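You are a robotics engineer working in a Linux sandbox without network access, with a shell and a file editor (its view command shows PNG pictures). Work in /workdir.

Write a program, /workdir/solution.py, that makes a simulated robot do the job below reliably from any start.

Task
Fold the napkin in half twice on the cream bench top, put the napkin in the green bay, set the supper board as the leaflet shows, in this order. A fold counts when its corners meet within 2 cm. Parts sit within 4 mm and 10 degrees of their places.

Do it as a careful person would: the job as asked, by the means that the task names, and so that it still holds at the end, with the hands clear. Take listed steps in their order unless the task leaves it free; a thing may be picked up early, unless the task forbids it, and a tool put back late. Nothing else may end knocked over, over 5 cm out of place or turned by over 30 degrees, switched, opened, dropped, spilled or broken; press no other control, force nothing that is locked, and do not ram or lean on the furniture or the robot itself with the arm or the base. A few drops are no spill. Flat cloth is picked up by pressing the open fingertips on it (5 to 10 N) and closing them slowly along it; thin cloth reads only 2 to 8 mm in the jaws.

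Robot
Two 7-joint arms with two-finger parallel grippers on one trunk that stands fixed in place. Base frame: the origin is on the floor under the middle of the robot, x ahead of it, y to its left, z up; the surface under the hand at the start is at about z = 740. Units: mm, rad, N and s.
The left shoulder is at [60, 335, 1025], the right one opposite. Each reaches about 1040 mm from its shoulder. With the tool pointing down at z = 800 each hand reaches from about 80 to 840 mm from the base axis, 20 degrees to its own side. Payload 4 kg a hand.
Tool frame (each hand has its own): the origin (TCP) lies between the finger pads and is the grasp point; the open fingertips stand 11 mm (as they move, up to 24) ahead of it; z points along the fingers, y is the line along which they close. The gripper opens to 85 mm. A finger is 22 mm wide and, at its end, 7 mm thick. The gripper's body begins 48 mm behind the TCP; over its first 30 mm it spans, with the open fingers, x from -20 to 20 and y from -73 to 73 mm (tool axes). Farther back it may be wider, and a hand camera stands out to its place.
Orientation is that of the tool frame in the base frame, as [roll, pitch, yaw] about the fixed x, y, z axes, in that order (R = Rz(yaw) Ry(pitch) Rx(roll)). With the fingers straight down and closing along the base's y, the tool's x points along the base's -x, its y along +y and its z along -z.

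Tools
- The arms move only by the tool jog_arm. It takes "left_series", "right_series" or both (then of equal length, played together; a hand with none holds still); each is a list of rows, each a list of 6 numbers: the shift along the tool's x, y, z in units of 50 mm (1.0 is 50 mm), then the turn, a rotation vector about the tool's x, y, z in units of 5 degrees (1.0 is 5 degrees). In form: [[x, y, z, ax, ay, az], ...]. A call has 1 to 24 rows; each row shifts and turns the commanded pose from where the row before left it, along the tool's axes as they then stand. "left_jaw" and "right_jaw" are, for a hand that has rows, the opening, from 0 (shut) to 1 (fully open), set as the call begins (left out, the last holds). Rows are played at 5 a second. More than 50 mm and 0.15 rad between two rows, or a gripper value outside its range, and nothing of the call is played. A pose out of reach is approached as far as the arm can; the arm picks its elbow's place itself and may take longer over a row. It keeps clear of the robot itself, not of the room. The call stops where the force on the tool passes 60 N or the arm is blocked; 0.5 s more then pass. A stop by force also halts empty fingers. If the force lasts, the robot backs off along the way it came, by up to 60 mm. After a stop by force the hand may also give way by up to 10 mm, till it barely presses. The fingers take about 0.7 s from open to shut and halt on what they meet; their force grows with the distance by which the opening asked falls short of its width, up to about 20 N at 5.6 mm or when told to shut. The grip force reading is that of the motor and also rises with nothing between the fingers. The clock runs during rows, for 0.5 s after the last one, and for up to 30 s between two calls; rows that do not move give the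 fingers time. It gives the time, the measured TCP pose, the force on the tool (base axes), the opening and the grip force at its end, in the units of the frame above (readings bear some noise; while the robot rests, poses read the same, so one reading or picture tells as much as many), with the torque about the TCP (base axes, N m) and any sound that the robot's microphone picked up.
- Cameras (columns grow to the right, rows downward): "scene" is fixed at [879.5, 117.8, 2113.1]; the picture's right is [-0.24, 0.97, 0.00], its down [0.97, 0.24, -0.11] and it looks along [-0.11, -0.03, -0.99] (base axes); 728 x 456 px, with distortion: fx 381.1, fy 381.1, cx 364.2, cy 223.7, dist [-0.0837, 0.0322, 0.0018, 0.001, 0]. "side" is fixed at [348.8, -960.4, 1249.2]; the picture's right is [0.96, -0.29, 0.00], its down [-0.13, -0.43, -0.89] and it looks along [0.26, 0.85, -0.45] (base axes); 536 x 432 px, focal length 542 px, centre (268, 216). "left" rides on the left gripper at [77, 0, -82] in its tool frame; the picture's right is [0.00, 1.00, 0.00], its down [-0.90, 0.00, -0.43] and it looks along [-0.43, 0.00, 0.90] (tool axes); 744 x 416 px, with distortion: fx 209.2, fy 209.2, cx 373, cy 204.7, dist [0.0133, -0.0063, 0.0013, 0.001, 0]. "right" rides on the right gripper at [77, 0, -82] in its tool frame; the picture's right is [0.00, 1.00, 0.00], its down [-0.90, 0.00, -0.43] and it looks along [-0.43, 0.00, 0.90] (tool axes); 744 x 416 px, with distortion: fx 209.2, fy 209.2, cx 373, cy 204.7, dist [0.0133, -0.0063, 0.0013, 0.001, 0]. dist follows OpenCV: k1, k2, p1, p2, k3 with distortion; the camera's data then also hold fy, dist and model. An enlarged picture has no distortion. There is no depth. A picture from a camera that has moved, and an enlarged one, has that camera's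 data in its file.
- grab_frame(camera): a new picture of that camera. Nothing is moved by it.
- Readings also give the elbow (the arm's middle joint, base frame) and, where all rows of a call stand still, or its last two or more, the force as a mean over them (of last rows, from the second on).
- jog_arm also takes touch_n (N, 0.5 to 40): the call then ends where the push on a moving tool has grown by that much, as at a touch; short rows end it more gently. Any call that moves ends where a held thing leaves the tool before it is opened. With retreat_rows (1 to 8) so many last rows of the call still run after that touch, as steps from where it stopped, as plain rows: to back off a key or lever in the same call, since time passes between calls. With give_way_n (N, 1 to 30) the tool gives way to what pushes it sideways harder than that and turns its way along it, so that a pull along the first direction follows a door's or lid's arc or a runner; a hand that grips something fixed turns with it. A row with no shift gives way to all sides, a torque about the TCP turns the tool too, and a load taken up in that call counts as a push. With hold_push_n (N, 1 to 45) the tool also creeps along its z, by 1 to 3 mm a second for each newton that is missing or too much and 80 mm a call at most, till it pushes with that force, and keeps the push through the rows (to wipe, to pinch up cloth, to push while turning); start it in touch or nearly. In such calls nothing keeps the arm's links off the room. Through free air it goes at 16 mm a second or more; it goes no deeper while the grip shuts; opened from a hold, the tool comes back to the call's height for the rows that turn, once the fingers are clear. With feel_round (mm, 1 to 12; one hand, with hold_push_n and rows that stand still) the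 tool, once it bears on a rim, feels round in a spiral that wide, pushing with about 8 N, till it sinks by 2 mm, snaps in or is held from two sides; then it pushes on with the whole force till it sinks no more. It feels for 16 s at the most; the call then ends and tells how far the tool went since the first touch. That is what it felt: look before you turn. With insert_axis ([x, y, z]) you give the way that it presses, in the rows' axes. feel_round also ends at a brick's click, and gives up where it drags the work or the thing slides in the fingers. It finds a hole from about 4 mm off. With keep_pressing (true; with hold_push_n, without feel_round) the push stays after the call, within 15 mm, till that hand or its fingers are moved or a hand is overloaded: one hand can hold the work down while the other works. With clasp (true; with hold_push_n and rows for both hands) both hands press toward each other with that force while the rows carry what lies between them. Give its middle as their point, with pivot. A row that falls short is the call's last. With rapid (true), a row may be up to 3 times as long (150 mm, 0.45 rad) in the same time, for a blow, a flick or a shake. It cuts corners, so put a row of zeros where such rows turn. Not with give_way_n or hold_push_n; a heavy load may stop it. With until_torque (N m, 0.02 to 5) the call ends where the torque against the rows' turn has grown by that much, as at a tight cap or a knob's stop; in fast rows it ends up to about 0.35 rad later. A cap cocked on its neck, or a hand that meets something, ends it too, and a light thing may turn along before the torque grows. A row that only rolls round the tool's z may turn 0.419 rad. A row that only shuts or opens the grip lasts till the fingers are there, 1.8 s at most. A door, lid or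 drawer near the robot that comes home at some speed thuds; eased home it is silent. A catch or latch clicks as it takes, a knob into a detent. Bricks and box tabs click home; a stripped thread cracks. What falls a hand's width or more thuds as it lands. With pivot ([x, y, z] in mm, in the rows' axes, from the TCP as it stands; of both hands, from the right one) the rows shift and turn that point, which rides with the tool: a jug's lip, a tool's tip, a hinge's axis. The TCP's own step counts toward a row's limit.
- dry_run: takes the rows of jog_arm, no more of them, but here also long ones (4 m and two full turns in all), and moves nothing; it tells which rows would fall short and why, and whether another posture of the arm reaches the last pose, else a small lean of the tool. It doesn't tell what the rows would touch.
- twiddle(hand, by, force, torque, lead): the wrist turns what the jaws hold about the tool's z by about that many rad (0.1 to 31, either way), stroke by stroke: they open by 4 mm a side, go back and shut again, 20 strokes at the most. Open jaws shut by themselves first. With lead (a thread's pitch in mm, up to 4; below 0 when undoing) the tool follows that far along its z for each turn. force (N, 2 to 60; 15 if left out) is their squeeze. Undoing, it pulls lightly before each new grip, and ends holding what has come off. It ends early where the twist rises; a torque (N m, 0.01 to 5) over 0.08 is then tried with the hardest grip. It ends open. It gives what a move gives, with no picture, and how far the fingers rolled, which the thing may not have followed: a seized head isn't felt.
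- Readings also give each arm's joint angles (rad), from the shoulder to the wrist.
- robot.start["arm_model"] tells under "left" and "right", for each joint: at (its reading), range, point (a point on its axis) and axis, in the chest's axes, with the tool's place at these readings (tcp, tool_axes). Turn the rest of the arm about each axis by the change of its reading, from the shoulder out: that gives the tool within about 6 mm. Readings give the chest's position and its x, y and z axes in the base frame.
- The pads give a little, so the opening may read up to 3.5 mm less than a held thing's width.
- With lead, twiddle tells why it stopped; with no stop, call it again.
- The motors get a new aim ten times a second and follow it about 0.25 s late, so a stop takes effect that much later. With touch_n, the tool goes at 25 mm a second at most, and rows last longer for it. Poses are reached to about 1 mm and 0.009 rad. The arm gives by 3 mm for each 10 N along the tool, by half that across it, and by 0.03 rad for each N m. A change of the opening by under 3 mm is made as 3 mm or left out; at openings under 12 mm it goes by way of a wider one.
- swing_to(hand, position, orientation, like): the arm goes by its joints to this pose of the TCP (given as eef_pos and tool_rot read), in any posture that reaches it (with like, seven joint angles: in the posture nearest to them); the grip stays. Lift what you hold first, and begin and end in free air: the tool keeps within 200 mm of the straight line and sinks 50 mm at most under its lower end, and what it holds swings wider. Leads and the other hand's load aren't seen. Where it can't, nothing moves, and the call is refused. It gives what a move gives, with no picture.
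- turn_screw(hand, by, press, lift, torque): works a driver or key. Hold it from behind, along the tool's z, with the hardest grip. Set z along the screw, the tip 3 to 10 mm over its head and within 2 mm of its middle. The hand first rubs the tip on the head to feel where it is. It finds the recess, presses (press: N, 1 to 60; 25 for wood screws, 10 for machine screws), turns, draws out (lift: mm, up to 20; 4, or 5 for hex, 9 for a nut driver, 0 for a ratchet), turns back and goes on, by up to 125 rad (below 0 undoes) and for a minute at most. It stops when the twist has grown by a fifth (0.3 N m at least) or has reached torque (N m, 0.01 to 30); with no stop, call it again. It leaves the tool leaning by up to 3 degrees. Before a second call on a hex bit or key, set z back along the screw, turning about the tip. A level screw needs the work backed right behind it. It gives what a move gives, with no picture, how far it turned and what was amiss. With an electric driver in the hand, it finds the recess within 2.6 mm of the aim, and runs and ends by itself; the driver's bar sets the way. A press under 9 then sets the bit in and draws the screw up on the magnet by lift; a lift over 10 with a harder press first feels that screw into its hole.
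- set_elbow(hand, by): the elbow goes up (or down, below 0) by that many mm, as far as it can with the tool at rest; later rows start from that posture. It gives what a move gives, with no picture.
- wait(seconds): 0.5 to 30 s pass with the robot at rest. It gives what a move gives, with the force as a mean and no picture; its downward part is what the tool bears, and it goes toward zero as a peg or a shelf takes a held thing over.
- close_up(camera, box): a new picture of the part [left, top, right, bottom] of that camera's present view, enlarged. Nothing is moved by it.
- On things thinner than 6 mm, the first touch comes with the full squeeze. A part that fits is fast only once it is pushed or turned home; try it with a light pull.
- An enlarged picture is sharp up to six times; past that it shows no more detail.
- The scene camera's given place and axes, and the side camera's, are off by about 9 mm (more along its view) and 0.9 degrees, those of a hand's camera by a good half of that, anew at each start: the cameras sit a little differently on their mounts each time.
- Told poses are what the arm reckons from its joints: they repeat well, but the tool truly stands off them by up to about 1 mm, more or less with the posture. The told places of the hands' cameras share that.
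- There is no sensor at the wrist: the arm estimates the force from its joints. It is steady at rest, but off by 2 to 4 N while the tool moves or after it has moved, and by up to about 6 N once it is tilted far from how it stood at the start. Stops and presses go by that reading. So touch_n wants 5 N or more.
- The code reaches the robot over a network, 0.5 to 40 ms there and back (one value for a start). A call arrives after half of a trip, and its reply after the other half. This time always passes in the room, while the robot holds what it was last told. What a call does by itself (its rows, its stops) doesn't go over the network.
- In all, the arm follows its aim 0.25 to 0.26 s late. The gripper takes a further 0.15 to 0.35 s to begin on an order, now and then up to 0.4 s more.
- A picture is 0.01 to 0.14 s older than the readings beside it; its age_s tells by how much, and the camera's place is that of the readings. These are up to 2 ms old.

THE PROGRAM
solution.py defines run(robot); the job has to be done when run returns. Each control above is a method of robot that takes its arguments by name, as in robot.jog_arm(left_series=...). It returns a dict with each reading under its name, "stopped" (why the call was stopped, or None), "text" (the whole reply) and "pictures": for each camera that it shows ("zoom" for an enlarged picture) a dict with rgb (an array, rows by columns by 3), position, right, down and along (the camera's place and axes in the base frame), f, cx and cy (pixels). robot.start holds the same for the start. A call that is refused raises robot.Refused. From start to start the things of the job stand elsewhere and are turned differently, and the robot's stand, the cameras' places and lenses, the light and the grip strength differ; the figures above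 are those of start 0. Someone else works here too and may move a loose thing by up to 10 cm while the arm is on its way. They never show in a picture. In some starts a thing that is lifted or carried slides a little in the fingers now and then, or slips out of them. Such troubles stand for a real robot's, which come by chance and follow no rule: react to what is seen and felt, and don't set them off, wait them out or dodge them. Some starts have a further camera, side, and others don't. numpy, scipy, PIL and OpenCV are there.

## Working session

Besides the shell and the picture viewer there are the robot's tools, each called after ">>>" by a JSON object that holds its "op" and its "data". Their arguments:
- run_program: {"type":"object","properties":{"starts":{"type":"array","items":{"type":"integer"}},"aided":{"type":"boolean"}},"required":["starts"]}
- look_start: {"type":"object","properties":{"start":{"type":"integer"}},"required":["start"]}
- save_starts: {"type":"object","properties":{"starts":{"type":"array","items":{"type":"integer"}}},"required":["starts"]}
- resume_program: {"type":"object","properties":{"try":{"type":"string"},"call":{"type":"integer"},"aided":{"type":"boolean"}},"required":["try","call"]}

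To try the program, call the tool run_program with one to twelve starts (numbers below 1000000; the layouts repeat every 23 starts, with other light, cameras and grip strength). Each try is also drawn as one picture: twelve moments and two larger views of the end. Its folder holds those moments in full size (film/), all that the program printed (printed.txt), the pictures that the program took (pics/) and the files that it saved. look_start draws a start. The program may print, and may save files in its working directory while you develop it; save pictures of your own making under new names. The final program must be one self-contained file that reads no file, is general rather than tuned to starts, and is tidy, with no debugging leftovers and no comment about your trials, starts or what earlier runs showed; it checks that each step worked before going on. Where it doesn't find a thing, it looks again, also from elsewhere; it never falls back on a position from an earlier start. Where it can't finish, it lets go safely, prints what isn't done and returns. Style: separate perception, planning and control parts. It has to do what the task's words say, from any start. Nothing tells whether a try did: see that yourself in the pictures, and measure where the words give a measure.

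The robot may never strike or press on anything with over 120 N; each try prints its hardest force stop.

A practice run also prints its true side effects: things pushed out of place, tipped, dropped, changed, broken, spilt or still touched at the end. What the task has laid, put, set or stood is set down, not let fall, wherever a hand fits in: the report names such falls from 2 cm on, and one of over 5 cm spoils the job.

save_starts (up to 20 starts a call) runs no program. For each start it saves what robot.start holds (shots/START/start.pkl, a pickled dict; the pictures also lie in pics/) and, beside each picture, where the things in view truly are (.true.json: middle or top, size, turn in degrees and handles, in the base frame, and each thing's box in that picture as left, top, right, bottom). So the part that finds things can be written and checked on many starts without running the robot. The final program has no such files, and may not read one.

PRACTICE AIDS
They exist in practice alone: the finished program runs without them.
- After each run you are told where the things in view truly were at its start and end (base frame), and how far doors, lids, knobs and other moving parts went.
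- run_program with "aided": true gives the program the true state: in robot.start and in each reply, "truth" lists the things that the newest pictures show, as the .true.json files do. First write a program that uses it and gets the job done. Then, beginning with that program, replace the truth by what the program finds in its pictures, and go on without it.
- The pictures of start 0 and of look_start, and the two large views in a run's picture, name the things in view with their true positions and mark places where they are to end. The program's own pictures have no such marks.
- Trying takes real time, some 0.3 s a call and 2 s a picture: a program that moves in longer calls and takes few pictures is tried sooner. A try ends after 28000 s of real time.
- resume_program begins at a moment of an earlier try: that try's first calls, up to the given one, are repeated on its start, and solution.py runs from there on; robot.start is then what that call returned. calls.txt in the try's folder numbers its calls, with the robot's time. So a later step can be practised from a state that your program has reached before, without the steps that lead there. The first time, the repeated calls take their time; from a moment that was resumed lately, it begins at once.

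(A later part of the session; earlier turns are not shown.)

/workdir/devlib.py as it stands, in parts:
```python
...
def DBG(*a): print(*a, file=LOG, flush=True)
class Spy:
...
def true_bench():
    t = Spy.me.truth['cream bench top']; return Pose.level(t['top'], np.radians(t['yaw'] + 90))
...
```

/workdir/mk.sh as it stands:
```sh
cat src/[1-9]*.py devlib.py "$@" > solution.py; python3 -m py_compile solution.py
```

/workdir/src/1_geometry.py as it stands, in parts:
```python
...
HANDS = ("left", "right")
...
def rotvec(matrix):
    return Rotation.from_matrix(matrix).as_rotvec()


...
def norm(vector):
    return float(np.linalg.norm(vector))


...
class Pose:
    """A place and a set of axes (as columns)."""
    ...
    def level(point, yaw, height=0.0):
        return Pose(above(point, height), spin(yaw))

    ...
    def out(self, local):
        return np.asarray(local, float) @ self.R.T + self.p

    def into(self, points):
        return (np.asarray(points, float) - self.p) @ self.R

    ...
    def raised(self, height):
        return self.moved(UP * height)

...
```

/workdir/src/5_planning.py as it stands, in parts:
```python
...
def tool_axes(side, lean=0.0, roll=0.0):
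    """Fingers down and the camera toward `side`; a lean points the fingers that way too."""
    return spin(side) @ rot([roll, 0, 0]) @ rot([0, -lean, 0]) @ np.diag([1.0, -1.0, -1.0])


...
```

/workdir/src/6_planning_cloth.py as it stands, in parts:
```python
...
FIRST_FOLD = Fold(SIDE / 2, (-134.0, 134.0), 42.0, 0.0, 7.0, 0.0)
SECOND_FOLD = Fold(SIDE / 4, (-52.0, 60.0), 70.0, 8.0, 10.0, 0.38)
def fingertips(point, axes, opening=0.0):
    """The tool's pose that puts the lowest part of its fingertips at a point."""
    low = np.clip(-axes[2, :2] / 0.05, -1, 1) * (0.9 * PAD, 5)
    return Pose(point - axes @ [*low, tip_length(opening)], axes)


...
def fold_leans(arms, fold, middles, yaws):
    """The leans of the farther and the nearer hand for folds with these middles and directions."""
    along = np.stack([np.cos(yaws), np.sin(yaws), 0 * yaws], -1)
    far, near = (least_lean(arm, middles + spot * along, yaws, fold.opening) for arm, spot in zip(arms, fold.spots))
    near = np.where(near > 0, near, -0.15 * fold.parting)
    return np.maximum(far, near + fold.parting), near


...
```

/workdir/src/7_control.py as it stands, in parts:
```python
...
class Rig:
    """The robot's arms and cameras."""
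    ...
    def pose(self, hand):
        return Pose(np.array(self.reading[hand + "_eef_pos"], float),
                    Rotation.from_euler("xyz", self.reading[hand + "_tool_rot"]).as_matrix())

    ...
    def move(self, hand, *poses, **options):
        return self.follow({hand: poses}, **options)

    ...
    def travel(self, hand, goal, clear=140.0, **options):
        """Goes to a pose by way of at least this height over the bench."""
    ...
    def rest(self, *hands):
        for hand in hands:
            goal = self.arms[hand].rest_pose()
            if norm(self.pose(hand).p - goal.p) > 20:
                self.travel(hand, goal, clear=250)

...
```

View /workdir/v/m.png

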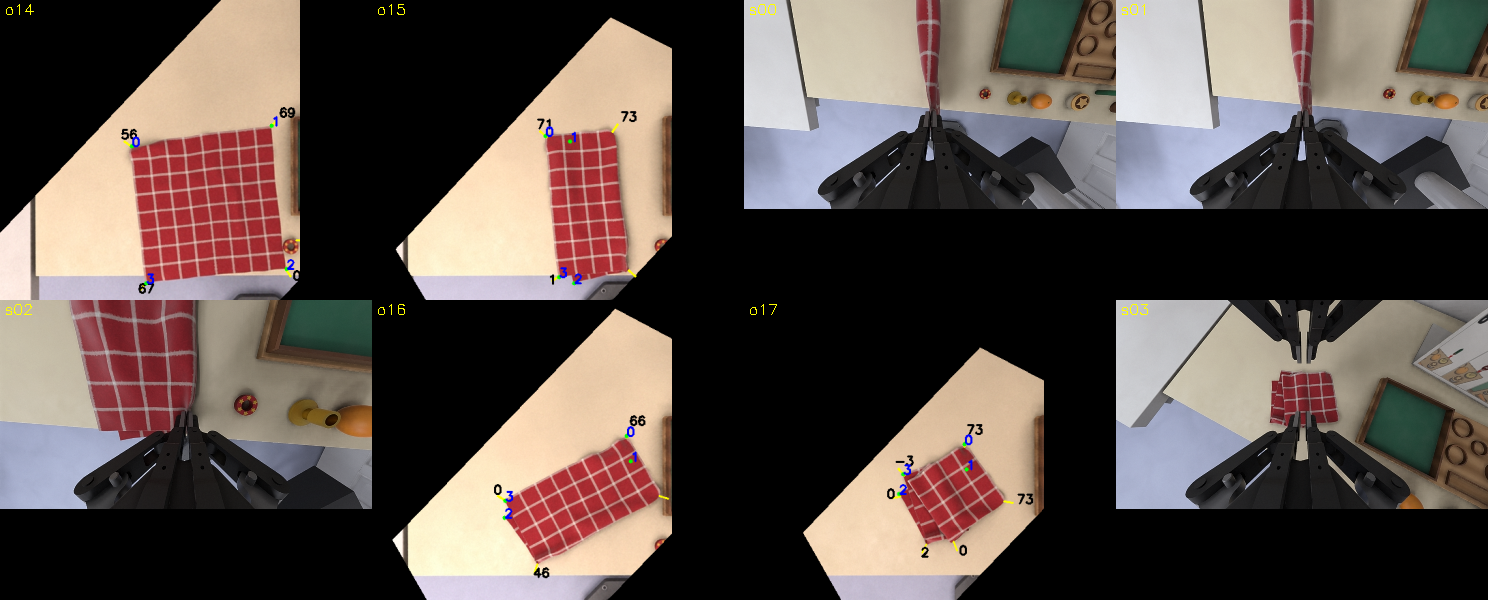

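```bash
cd /workdir && grep -n "^def unpinch" -A8 runs/013_start0/solution.py | cut -c1-200;  grep -n "^def pinch" -A16 runs/013_start0/solution.py | cut -c1-200; grep -n "^def slide2" -A8 runs/013_start0/solution.py | cut -c1-200; grep -v -e refit -e '^  pull' -e stroke runs/047_start5/log.txt | cut -c1-120 | head -22 | tail -9; grep -v -e refit -e '^  pull' runs/047_start2/log.txt | cut -c1-120 | tail -8; grep -v -e refit -e '^  pull' runs/047_start10/log.txt | cut -c1-120 | tail -9
```

```text
209:def unpinch(g,h):
210-    p,R=g.pose(h)
211-    if abs(R[2,1])<.06:
212-        g.move(h,[(p-[0,0,20],R)],step=3,touch_n=5); g.jog(h,STILL*2,jaw=.45,hold_push_n=3,insert_axis=[float(x) for x in R.T@[0,0,-1]])
213-    release(g,h,.45)
214-def slide(g,h,P,pts,yaw,push=6,jaw=.15):
215-    R=tool(yaw); P=at(P,740); g.go(h,tip(P,R,70),R,jaw=jaw); g.move(h,[(tip(P,R,14),R)],step=25); g.move(h,[(tip(P,R,-12),R)],step=3,touch_n=5)
216-    g.jog(h,STILL*2,hold_push_n=push); z=g.pose(h)[0][2]
217-    g.move(h,[(at(q,z),R) for q in pts],step=12,hold_push_n=push)
107:def pinch(g,h,P,R,jaw=.5,push=7,over=70,tries=3,nudge=None):
108-    P=np.array([P[0],P[1],740.]); ax=[float(x) for x in R.T@[0,0,-1]]
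109-    g.go(h,tip(P,R,over),R,jaw=jaw)
110-    for k in range(tries):
111-        g.move(h,[(tip(P,R,12),R)],step=25,jaw=jaw)
112-        g.move(h,[(tip(P,R,-12),R)],step=3,touch_n=5)
113-        g.jog(h,STILL*2,hold_push_n=push,insert_axis=ax); t=g.r['time']
114-        g.jog(h,STILL*2,jaw=0,hold_push_n=push,insert_axis=ax); t=g.r['time']-t
115-        g.move(h,[(tip(P,R,12),R)],step=6)
116-        if g.r[h+'_width']>.6: return True
117-        print('   miss',round(t,1),'tilt',round(np.degrees(np.arccos(min(1,-R[2,2])))))
118-        if nudge is not None: P=P+nudge
119-        g.jog(h,STILL,jaw=jaw)
120-    return False
121-def ortho(pic,c,yaw,w,h,res,z):
122-    u=np.array([np.cos(yaw),np.sin(yaw)]); v=np.array([-np.sin(yaw),np.cos(yaw)])
123-    a=(np.arange(int(h/res))-h/res/2+.5)*-res; b=(np.arange(int(w/res))-w/res/2+.5)*-res
231:def slide2(g,h,P,Q,push=6,jaw=.12):
232-    P=at(P,740); Q=at(Q,740); R=level(g,h,[P,Q]); ax=[float(x) for x in R.T@[0,0,-1]]
233-    g.go(h,tip(P,R,60),R,jaw=jaw); g.move(h,[(tip(P,R,12),R)],step=25); g.move(h,[(tip(P,R,-12),R)],step=3,touch_n=5)
234-    g.jog(h,STILL*2,hold_push_n=push,insert_axis=ax); p=g.pose(h)[0]
235-    g.move(h,[(p+Q-P,R)],step=12,hold_push_n=push,insert_axis=ax)
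236-    p,R=g.pose(h); g.move(h,[(p+[0,0,60],R)],step=30)
237-def fold_move(g,h,P,Q,R,R1,H,over=0,end=6):
238-    if not pinch(g,h,P,R): return
239-    w=Rot.from_matrix(R1@R.T).as_rotvec(); way=[]; u=unit(at(Q-P,0))
o11 t217 n136 0.89  box 295 301 | -106,380,1 -29,95,1 -345,80,1 -334,391,2 
o12 t230 n145 0.95  box 305 306 | -85,374,1 -13,80,1 -330,67,1 -340,379,2 
o13 t242 n154 0.97  box 306 306 | -71,372,1 -22,68,1 -337,31,1 -367,344,-4 
o14 t256 n163 0.98  box 306 307 | -61,369,1 -16,62,1 -332,29,1 -362,338,1 
  spots [-1.8 -1.9]
  pinch right 1.6 lean 3
  pinch left 2.0 lean 9
  at [2, 0] [2.0, 1.6] s00 z 33 23 46 23 10:17 32:29
  at [1, 1] [2.0, 1.6] s01 z 37 24 47 24 10:17 32:30
  stroke 2.0 [-0.1  1.   2.1] [1.3, 1.0, 5.1] None
  spots [-2.6  0.7]
  pinch left 0.0 lean 27
  pinch left 1.9 lean 27
  pinch right 0.0 lean 40
  pinch right 0.0 lean 40
  pinch right 0.0 lean 40
the napkin could not be pinched up
o17 t310 n183 0.95  box 297 307 | -19,230,5 52,-77,1 -229,-155,6 -322,145,1 
  stroke 1.5 [ 0.9 -0.8  1.7] [0.9, -0.8, 4.0] None
o18 t322 n192 0.97  box 303 308 | -33,237,6 48,-64,1 -248,-147,3 -335,151,1 
  spots [ 4.1 -0.4]
  pinch left 2.0 lean 0
  pinch right 0.0 lean 74
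  pinch right 0.0 lean 74
  pinch right 0.0 lean 74
the napkin could not be pinched up
```

```bash
cd /workdir && ls runs/047_start2/film | tail -4; tail -32 runs/047_start2/calls.txt | cut -c1-160 | tr '\n' ';'; grep -e berth -e "^o3[34]" runs/047_start2/log.txt; python3 - <<'E'
import cv2
im=cv2.imread('runs/047_start2/film.png'); print(im.shape)
cv2.imwrite('v/m.png',im[int(im.shape[0]*.55):])
E
```

```text
08_402s.png
09_503s.png
10_693s.png
11_735s.png
370 668.4 s jog_arm;371 673.9 s jog_arm;372 674.6 s jog_arm;373 675.3 s jog_arm;374 676.0 s jog_arm;375 676.7 s jog_arm;376 682.0 s jog_arm;377 687.4 s jog_arm;378 690.7 s jog_arm;379 691.6 s jog_arm;380 693.1 s jog_arm;381 693.8 s jog_arm;382 695.0 s jog_arm;383 695.7 s jog_arm;384 696.4 s jog_arm;385 697.1 s jog_arm;386 702.4 s jog_arm;387 707.7 s jog_arm;388 711.0 s jog_arm;389 711.9 s jog_arm;390 713.5 s jog_arm;391 714.3 s jog_arm;392 715.5 s jog_arm;393 716.2 s jog_arm;394 716.9 s jog_arm;395 717.6 s jog_arm;396 722.9 s jog_arm;397 728.2 s jog_arm;398 731.5 s jog_arm;399 732.5 s jog_arm;400 734.0 s jog_arm;401 734.7 s jog_arm;  berth [-141.9  342. ] 71 shift 91 turn -24 [25.8 -0. ] 0.34
o33 t610 n340 0.89  box 282 305 | -161,209,1 -284,390,1 -17,559,1 137,288,1 
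o34 t624 n349 0.90  box 301 304 | -153,238,1 -278,425,1 -9,593,1 143,317,1 
(1000, 1280, 3)
```

View /workdir/v/m.png

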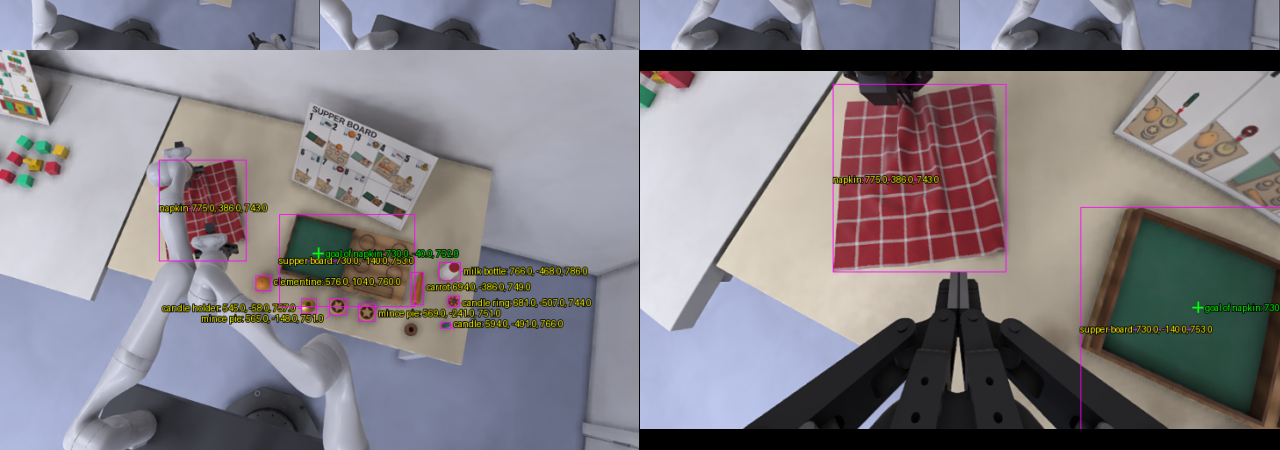

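```bash
cd /workdir && cat > exp.py <<'E'
def run(robot):
    rig = Rig(Spy(robot)); bench = true_bench(); rig.rest(*HANDS)
    W = lambda x, y: bench.out([x, y, 0])
    hands = sorted(HANDS, key=lambda hand: -norm(W(-160, 260) - rig.arms[hand].shoulder)); arms = [rig.arms[h] for h in hands]
    def rows(hand, poses):
        now = rig.pose(hand); out = []
        for g in poses:
            out.append(np.r_[(g.p - now.p) @ now.R / 50, rotvec(now.R.T @ g.R) / np.radians(5)].tolist()); now = g
        return out
    def way(hand, p):
        w = rig.way(hand, p.raised(140)); w = [w[i] for i in np.linspace(0, len(w) - 1, 5).round().astype(int)]
        return w + [p]
    import time
    odd = abs(bench.yaw) > .3
    cases = [(FIRST_FOLD, -166, 200, 16), (FIRST_FOLD, -150, 230, 30), (FIRST_FOLD, -130, 260, 40), (FIRST_FOLD, -180, 250, 5), (SECOND_FOLD, -214, 200, 25), (SECOND_FOLD, -190, 210, 35), (SECOND_FOLD, -240, 260, 20)] if odd else \
            [(FIRST_FOLD, -68, 372, 32), (FIRST_FOLD, -142, 342, 71), (FIRST_FOLD, -120, 300, 45), (SECOND_FOLD, -190, 308, 26), (SECOND_FOLD, -170, 300, 47), (SECOND_FOLD, -170, 290, 65)]
    for k, (fold, x, y, a) in enumerate(cases):
        F = Pose.level(W(x, y), bench.yaw + np.radians(a)); leans = fold_leans(arms, fold, F.p, np.array(F.yaw))
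        P = [fingertips(F.out([s, 0, 0]), tool_axes(F.yaw, float(l))) for s, l in zip(fold.spots, leans)]
        r = robot.dry_run(**{h + '_series': rows(h, way(h, p)) for h, p in zip(hands, P)})
        if k == 0: DBG({k: v for k, v in r.items() if k != 'text'})
        DBG(fold.half, x, y, a, np.degrees(leans), r['text'][:600])
        for h, p in list(zip(hands, P))[::-1]: rig.travel(h, p.raised(60), opening=42); rig.move(h, p.raised(55))
        DBG('   real', [(rig.pose(h).p - p.raised(55).p, round(np.degrees(norm(rotvec(rig.pose(h).R.T @ p.R))))) for h, p in zip(hands, P)], [bench.into(rig.reading[h + '_elbow']).round() for h in hands], np.round(rig.reading[hands[0] + '_joint angles'], 2))
        rig.rest(*hands)
E
sh mk.sh exp.py
```

```text
(no output)
```

>>> {"op": "run_program", "data": {"starts": [2,20], "aided": true}}

```text
start 2: the program ran to its end; ended at 184 s after 75 calls; force stops 0; side effects: none; picture: runs/048_start2/film.png
truly, at the start (base frame, mm): napkin middle [653.0, 288.0, 755.0], its own corners [[676.0, 315.0, 741.0], [737.0, 261.0, 741.0], [672.0, 187.0, 741.0], [540.0, 365.0, 741.0]], 32% lying open; cream bench top top [840.0, 30.0, 740.0], turned -90.0 degrees; green bay top [730.0, -40.0, 752.0], turned -90.0 degrees; milk bottle middle [766.0, -468.0, 786.0], turned -176.0 degrees; candle holder middle [545.0, -58.0, 757.0], turned -55.0 degrees; clementine middle [576.0, 104.0, 760.0], turned 109.0 degrees; mince pie middle [565.0, -148.0, 751.0], turned -52.0 degrees; mince pie middle [569.0, -241.0, 751.0], turned -81.0 degrees; candle middle [594.0, -491.0, 766.0], turned 140.0 degrees; candle ring middle [688.0, 112.0, 744.0], turned -69.0 degrees; carrot middle [694.0, -386.0, 749.0],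 turned -1.0 degrees; candle rest middle [555.0, -390.0, 748.0], turned -90.0 degrees; supper board middle [730.0, -140.0, 753.0], turned -90.0 degrees
truly, at the end (base frame, mm): napkin middle [653.0, 288.0, 755.0], its own corners [[676.0, 315.0, 741.0], [737.0, 261.0, 741.0], [672.0, 187.0, 741.0], [540.0, 365.0, 741.0]], 32% lying open; cream bench top top [840.0, 30.0, 740.0], turned -90.0 degrees; green bay top [730.0, -40.0, 752.0], turned -90.0 degrees; milk bottle middle [766.0, -468.0, 786.0], turned -176.0 degrees; candle holder middle [545.0, -58.0, 757.0], turned -55.0 degrees; clementine middle [576.0, 104.0, 760.0], turned 109.0 degrees; mince pie middle [565.0, -148.0, 751.0], turned -52.0 degrees; mince pie middle [569.0, -241.0, 751.0], turned -81.0 degrees; candle middle [594.0, -491.0, 766.0], turned 140.0 degrees; candle ring middle [688.0, 112.0, 744.0], turned -69.0 degrees; carrot middle [694.0, -386.0, 749.0], turned -1.0 degrees

start 20: the program ran to its end; ended at 207 s after 92 calls; force stops 0; side effects: none; picture: runs/048_start20/film.png
truly, at the start (base frame, mm): napkin middle [271.0, 755.0, 755.0], its own corners [[268.0, 787.0, 741.0], [343.0, 790.0, 741.0], [352.0, 726.0, 741.0], [134.0, 715.0, 741.0]], 34% lying open; cream bench top top [538.0, 650.0, 740.0], turned -45.0 degrees; green bay top [509.0, 523.0, 752.0], turned -45.0 degrees; milk bottle middle [853.0, 280.0, 786.0], turned -74.0 degrees; candle holder middle [394.0, 418.0, 757.0], turned -51.0 degrees; clementine middle [457.0, 303.0, 760.0], turned -57.0 degrees; mince pie middle [801.0, 138.0, 751.0], turned -145.0 degrees; mince pie middle [539.0, 239.0, 751.0], turned -28.0 degrees; candle middle [716.0, 117.0, 766.0], turned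 134.0 degrees; candle ring middle [382.0, 347.0, 744.0], turned -43.0 degrees; carrot middle [766.0, 202.0, 749.0], turned 48.0 degrees; supper board middle [580.0, 452.0, 753.0], turned -45.0 degrees; candle rest middle [633.0, 152.0, 748.0], turned -45.0 degrees
truly, at the end (base frame, mm): napkin middle [271.0, 755.0, 755.0], its own corners [[268.0, 787.0, 741.0], [343.0, 790.0, 741.0], [352.0, 726.0, 741.0], [134.0, 715.0, 741.0]], 34% lying open; cream bench top top [538.0, 650.0, 740.0], turned -45.0 degrees; green bay top [509.0, 523.0, 752.0], turned -45.0 degrees; milk bottle middle [853.0, 280.0, 786.0], turned -74.0 degrees; candle holder middle [394.0, 418.0, 757.0], turned -51.0 degrees; clementine middle [457.0, 303.0, 760.0], turned -57.0 degrees; mince pie middle [801.0, 138.0, 751.0], turned -145.0 degrees; mince pie middle [539.0, 239.0, 751.0], turned -28.0 degrees; candle middle [716.0, 117.0, 766.0], turned 134.0 degrees; candle ring middle [382.0, 347.0, 744.0], turned -43.0 degrees; carrot middle [766.0, 202.0, 749.0], turned 48.0 degrees
```

```bash
cd /workdir && cat runs/048_start2/log.txt runs/048_start20/log.txt | cut -c1-700
```

```text
{'stopped': None, 'every row is in reach': '', 'truth': [{'name': 'napkin', 'centre': [653.0, 288.0, 755.0], 'corners': [[687.0, 387.0, 748.0], [540.0, 365.0, 741.0], [546.0, 219.0, 748.0], [705.0, 218.0, 757.0]], 'top_z': 789.0, 'own_corners': [[676.0, 315.0, 741.0], [737.0, 261.0, 741.0], [672.0, 187.0, 741.0], [540.0, 365.0, 741.0]], 'lies_open': 0.32}, {'name': 'cream bench top', 'top': [840.0, 30.0, 740.0], 'size': [1190.0, 690.0], 'yaw': -90.0}, {'name': 'green bay', 'top': [730.0, -40.0, 752.0], 'size': [194.0, 194.0], 'yaw': -90.0}, {'name': 'milk bottle', 'centre': [766.0, -468.0, 786.0], 'size':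 [47.0, 47.0, 92.0], 'yaw': -176.0, 'tilt': 0, 'foot_top_z': [740.0, 832.0]}, {'name': '
156.0 -68 372 32 [37.2 25.8] every row is in reach
   real [(array([ 0.3,  0.3, -0.6]), 0), (array([-0.3,  0.3, -0.5]), 0)] [array([-483.,  -79.,  382.]), array([-379.,  352.,  402.])] [ 0.8  1.4 -0.7  0.5  1.1  0.8 -0.7]
156.0 -142 342 71 [25.8 -0. ] every row is in reach
   real [(array([-0.8, -0.3,  0.8]), 0), (array([ 0.2,  0.4, -0.3]), 0)] [array([-419., -167.,  381.]), array([-401.,  397.,  440.])] [ 0.5  1.4 -0.9  0.5  0.8  1.1  0.4]
156.0 -120 300 45 [17.2 11.5] every row is in reach
   real [(array([-1.1,  0.5, -0.1]), 0), (array([-0.1,  0.4,  1.2]), 0)] [array([-451., -119.,  388.]), array([-378.,  334.,  406.])] [ 0.7  1.3 -0.9  0.4  0.9  1.2 -0.2]
78.0 -190 308 26 [28.6 -3.3] every row is in reach
   real [(array([0. , 0.7, 0.6]), 0), (array([-0.7, -0.3, -0.1]), 0)] [array([-498.,  -66.,  390.]), array([-420.,  315.,  502.])] [ 0.8  1.3 -0.7  0.5  1.1  1.1 -0.8]
78.0 -170 300 47 [25.8 -3.3] every row is in reach
   real [(array([0.7, 0.3, 0.7]), 0), (array([-0.5, -0.7,  0.3]), 0)] [array([-455., -110.,  380.]), array([-416.,  315.,  495.])] [ 0.7  1.4 -0.9  0.5  1.   1.1 -0.2]
78.0 -170 290 65 [27.2 -3.3] every row is in reach
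   real [(array([-0.3,  0.3, -0.7]), 0), (array([-0.2,  0.1,  0.2]), 0)] [array([-429., -146.,  374.]), array([-427.,  309.,  514.])] [ 0.6  1.4 -1.   0.5  0.9  1.   0.2]
{'stopped': None, 'right hand would fall short': 'row 5, 6 (row 5: the arm would meet the other arm; short by 90.0 mm and 0.14 rad; no clear posture reaches the last pose from here; it does with the tool turned by [0.471, 0.07, 0.227] rad about the base axes)', 'truth': [{'name': 'napkin', 'centre': [271.0, 755.0, 755.0], 'corners': [[285.0, 848.0, 749.0], [134.0, 715.0, 741.0], [246.0, 635.0, 749.0], [370.0, 725.0, 753.0]], 'top_z': 792.0, 'own_corners': [[268.0, 787.0, 741.0], [343.0, 790.0, 741.0], [352.0, 726.0, 741.0], [134.0, 715.0, 741.0]], 'lies_open': 0.34}, {'name': 'cream bench top', 'top': [538.0, 650.0, 740.0], 'size': [1190.0, 690.0], 'yaw': -45.0}, {'name': 'green bay', 'top':
156.0 -166 200 16 [38.7 -0. ] right hand would fall short: row 5, 6 (row 5: the arm would meet the other arm; short by 90.0 mm and 0.14 rad; no clear posture reaches the last pose from here; it does with the tool turned by [0.471, 0.07, 0.227] rad about the base axes)
   real [(array([  7.5, -69.4,  71.1]), 7), (array([0.5, 0.2, 0. ]), 0)] [array([-721., -164.,  496.]), array([-257.,  109.,  573.])] [ 1.4  1.1 -0.3  0.9  0.8  0.8 -0.9]
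156.0 -150 230 30 [41.5 -0. ] right hand would fall short: row 5 (row 5: the arm would meet the other arm; short by 11.0 mm and 0.017 rad; another posture of the arm reaches the last pose)
   real [(array([-0.5, -0.1, -0.3]), 0), (array([0.4, 0.6, 0.3]), 0)] [array([-673., -156.,  379.]), array([-242.,  135.,  555.])] [ 1.3  1.4 -0.5  0.5  0.7  0.7 -0.4]
156.0 -130 260 40 [50.1 -0. ] every row is in reach
   real [(array([ 0.1, -0.1, -0.9]), 0), (array([ 0.1, -0.3,  0. ]), 0)] [array([-650., -190.,  353.]), array([-233.,  160.,  539.])] [ 1.2  1.4 -0.6  0.5  0.7  0.4 -0. ]
156.0 -180 250 5 [74.5 -0. ] right hand would fall short: row 4, 5, 6 (row 4: the arm would meet the other arm; short by 18.0 mm and 0.035 rad; another posture of the arm reaches the last pose)
   real [(array([  52.7, -306.9,  126.5]), 29), (array([ 0.2, -0.2, -0.3]), 0)] [array([-811., -216.,  615.]), array([-260.,  126.,  575.])] [ 1.4  0.7 -0.5  1.9  1.8  1.  -2.6]
78.0 -214 200 25 [47.3 -3.3] right hand would fall short: row 5, 6 (row 5: the arm would meet the other arm; short by 50.0 mm and 0.087 rad; no clear posture reaches the last pose from here; it does with the tool turned by [0.209, 0.052, 0.14] rad about the base axes)
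   real [(array([  0.9, -26. ,  78.6]), 3), (array([ 0.3, -0.3, -0.2]), 0)] [array([-672., -189.,  429.]), array([-318.,  104.,  625.])] [ 1.2  1.2 -0.8  0.7  1.3  0.7 -0.8]
78.0 -190 210 35 [53.  -3.3] every row is in reach
   real [(array([-1.3, -0.8, -3. ]), 0), (array([ 0.7, -0.2,  0.5]), 0)] [array([-728.,  -71.,  357.]), array([-300.,  105.,  612.])] [-1.6 -1.4 -2.5  0.6 -1.2  0.4  0.7]
78.0 -240 260 20 [57.3 -3.3] right hand would fall short: row 5, 6 (row 5: the arm would meet the other arm; short by 276.0 mm and 0.454 rad; no clear posture reaches the last pose from here)
   real [(array([  40.7, -243.6,  116. ]), 24), (array([ 0.1, -0.2, -0.3]), 0)] [array([-818., -202.,  614.]), array([-316.,  131.,  624.])] [ 1.4  0.7 -0.1  1.6  1.3  0.4 -1.9]
```

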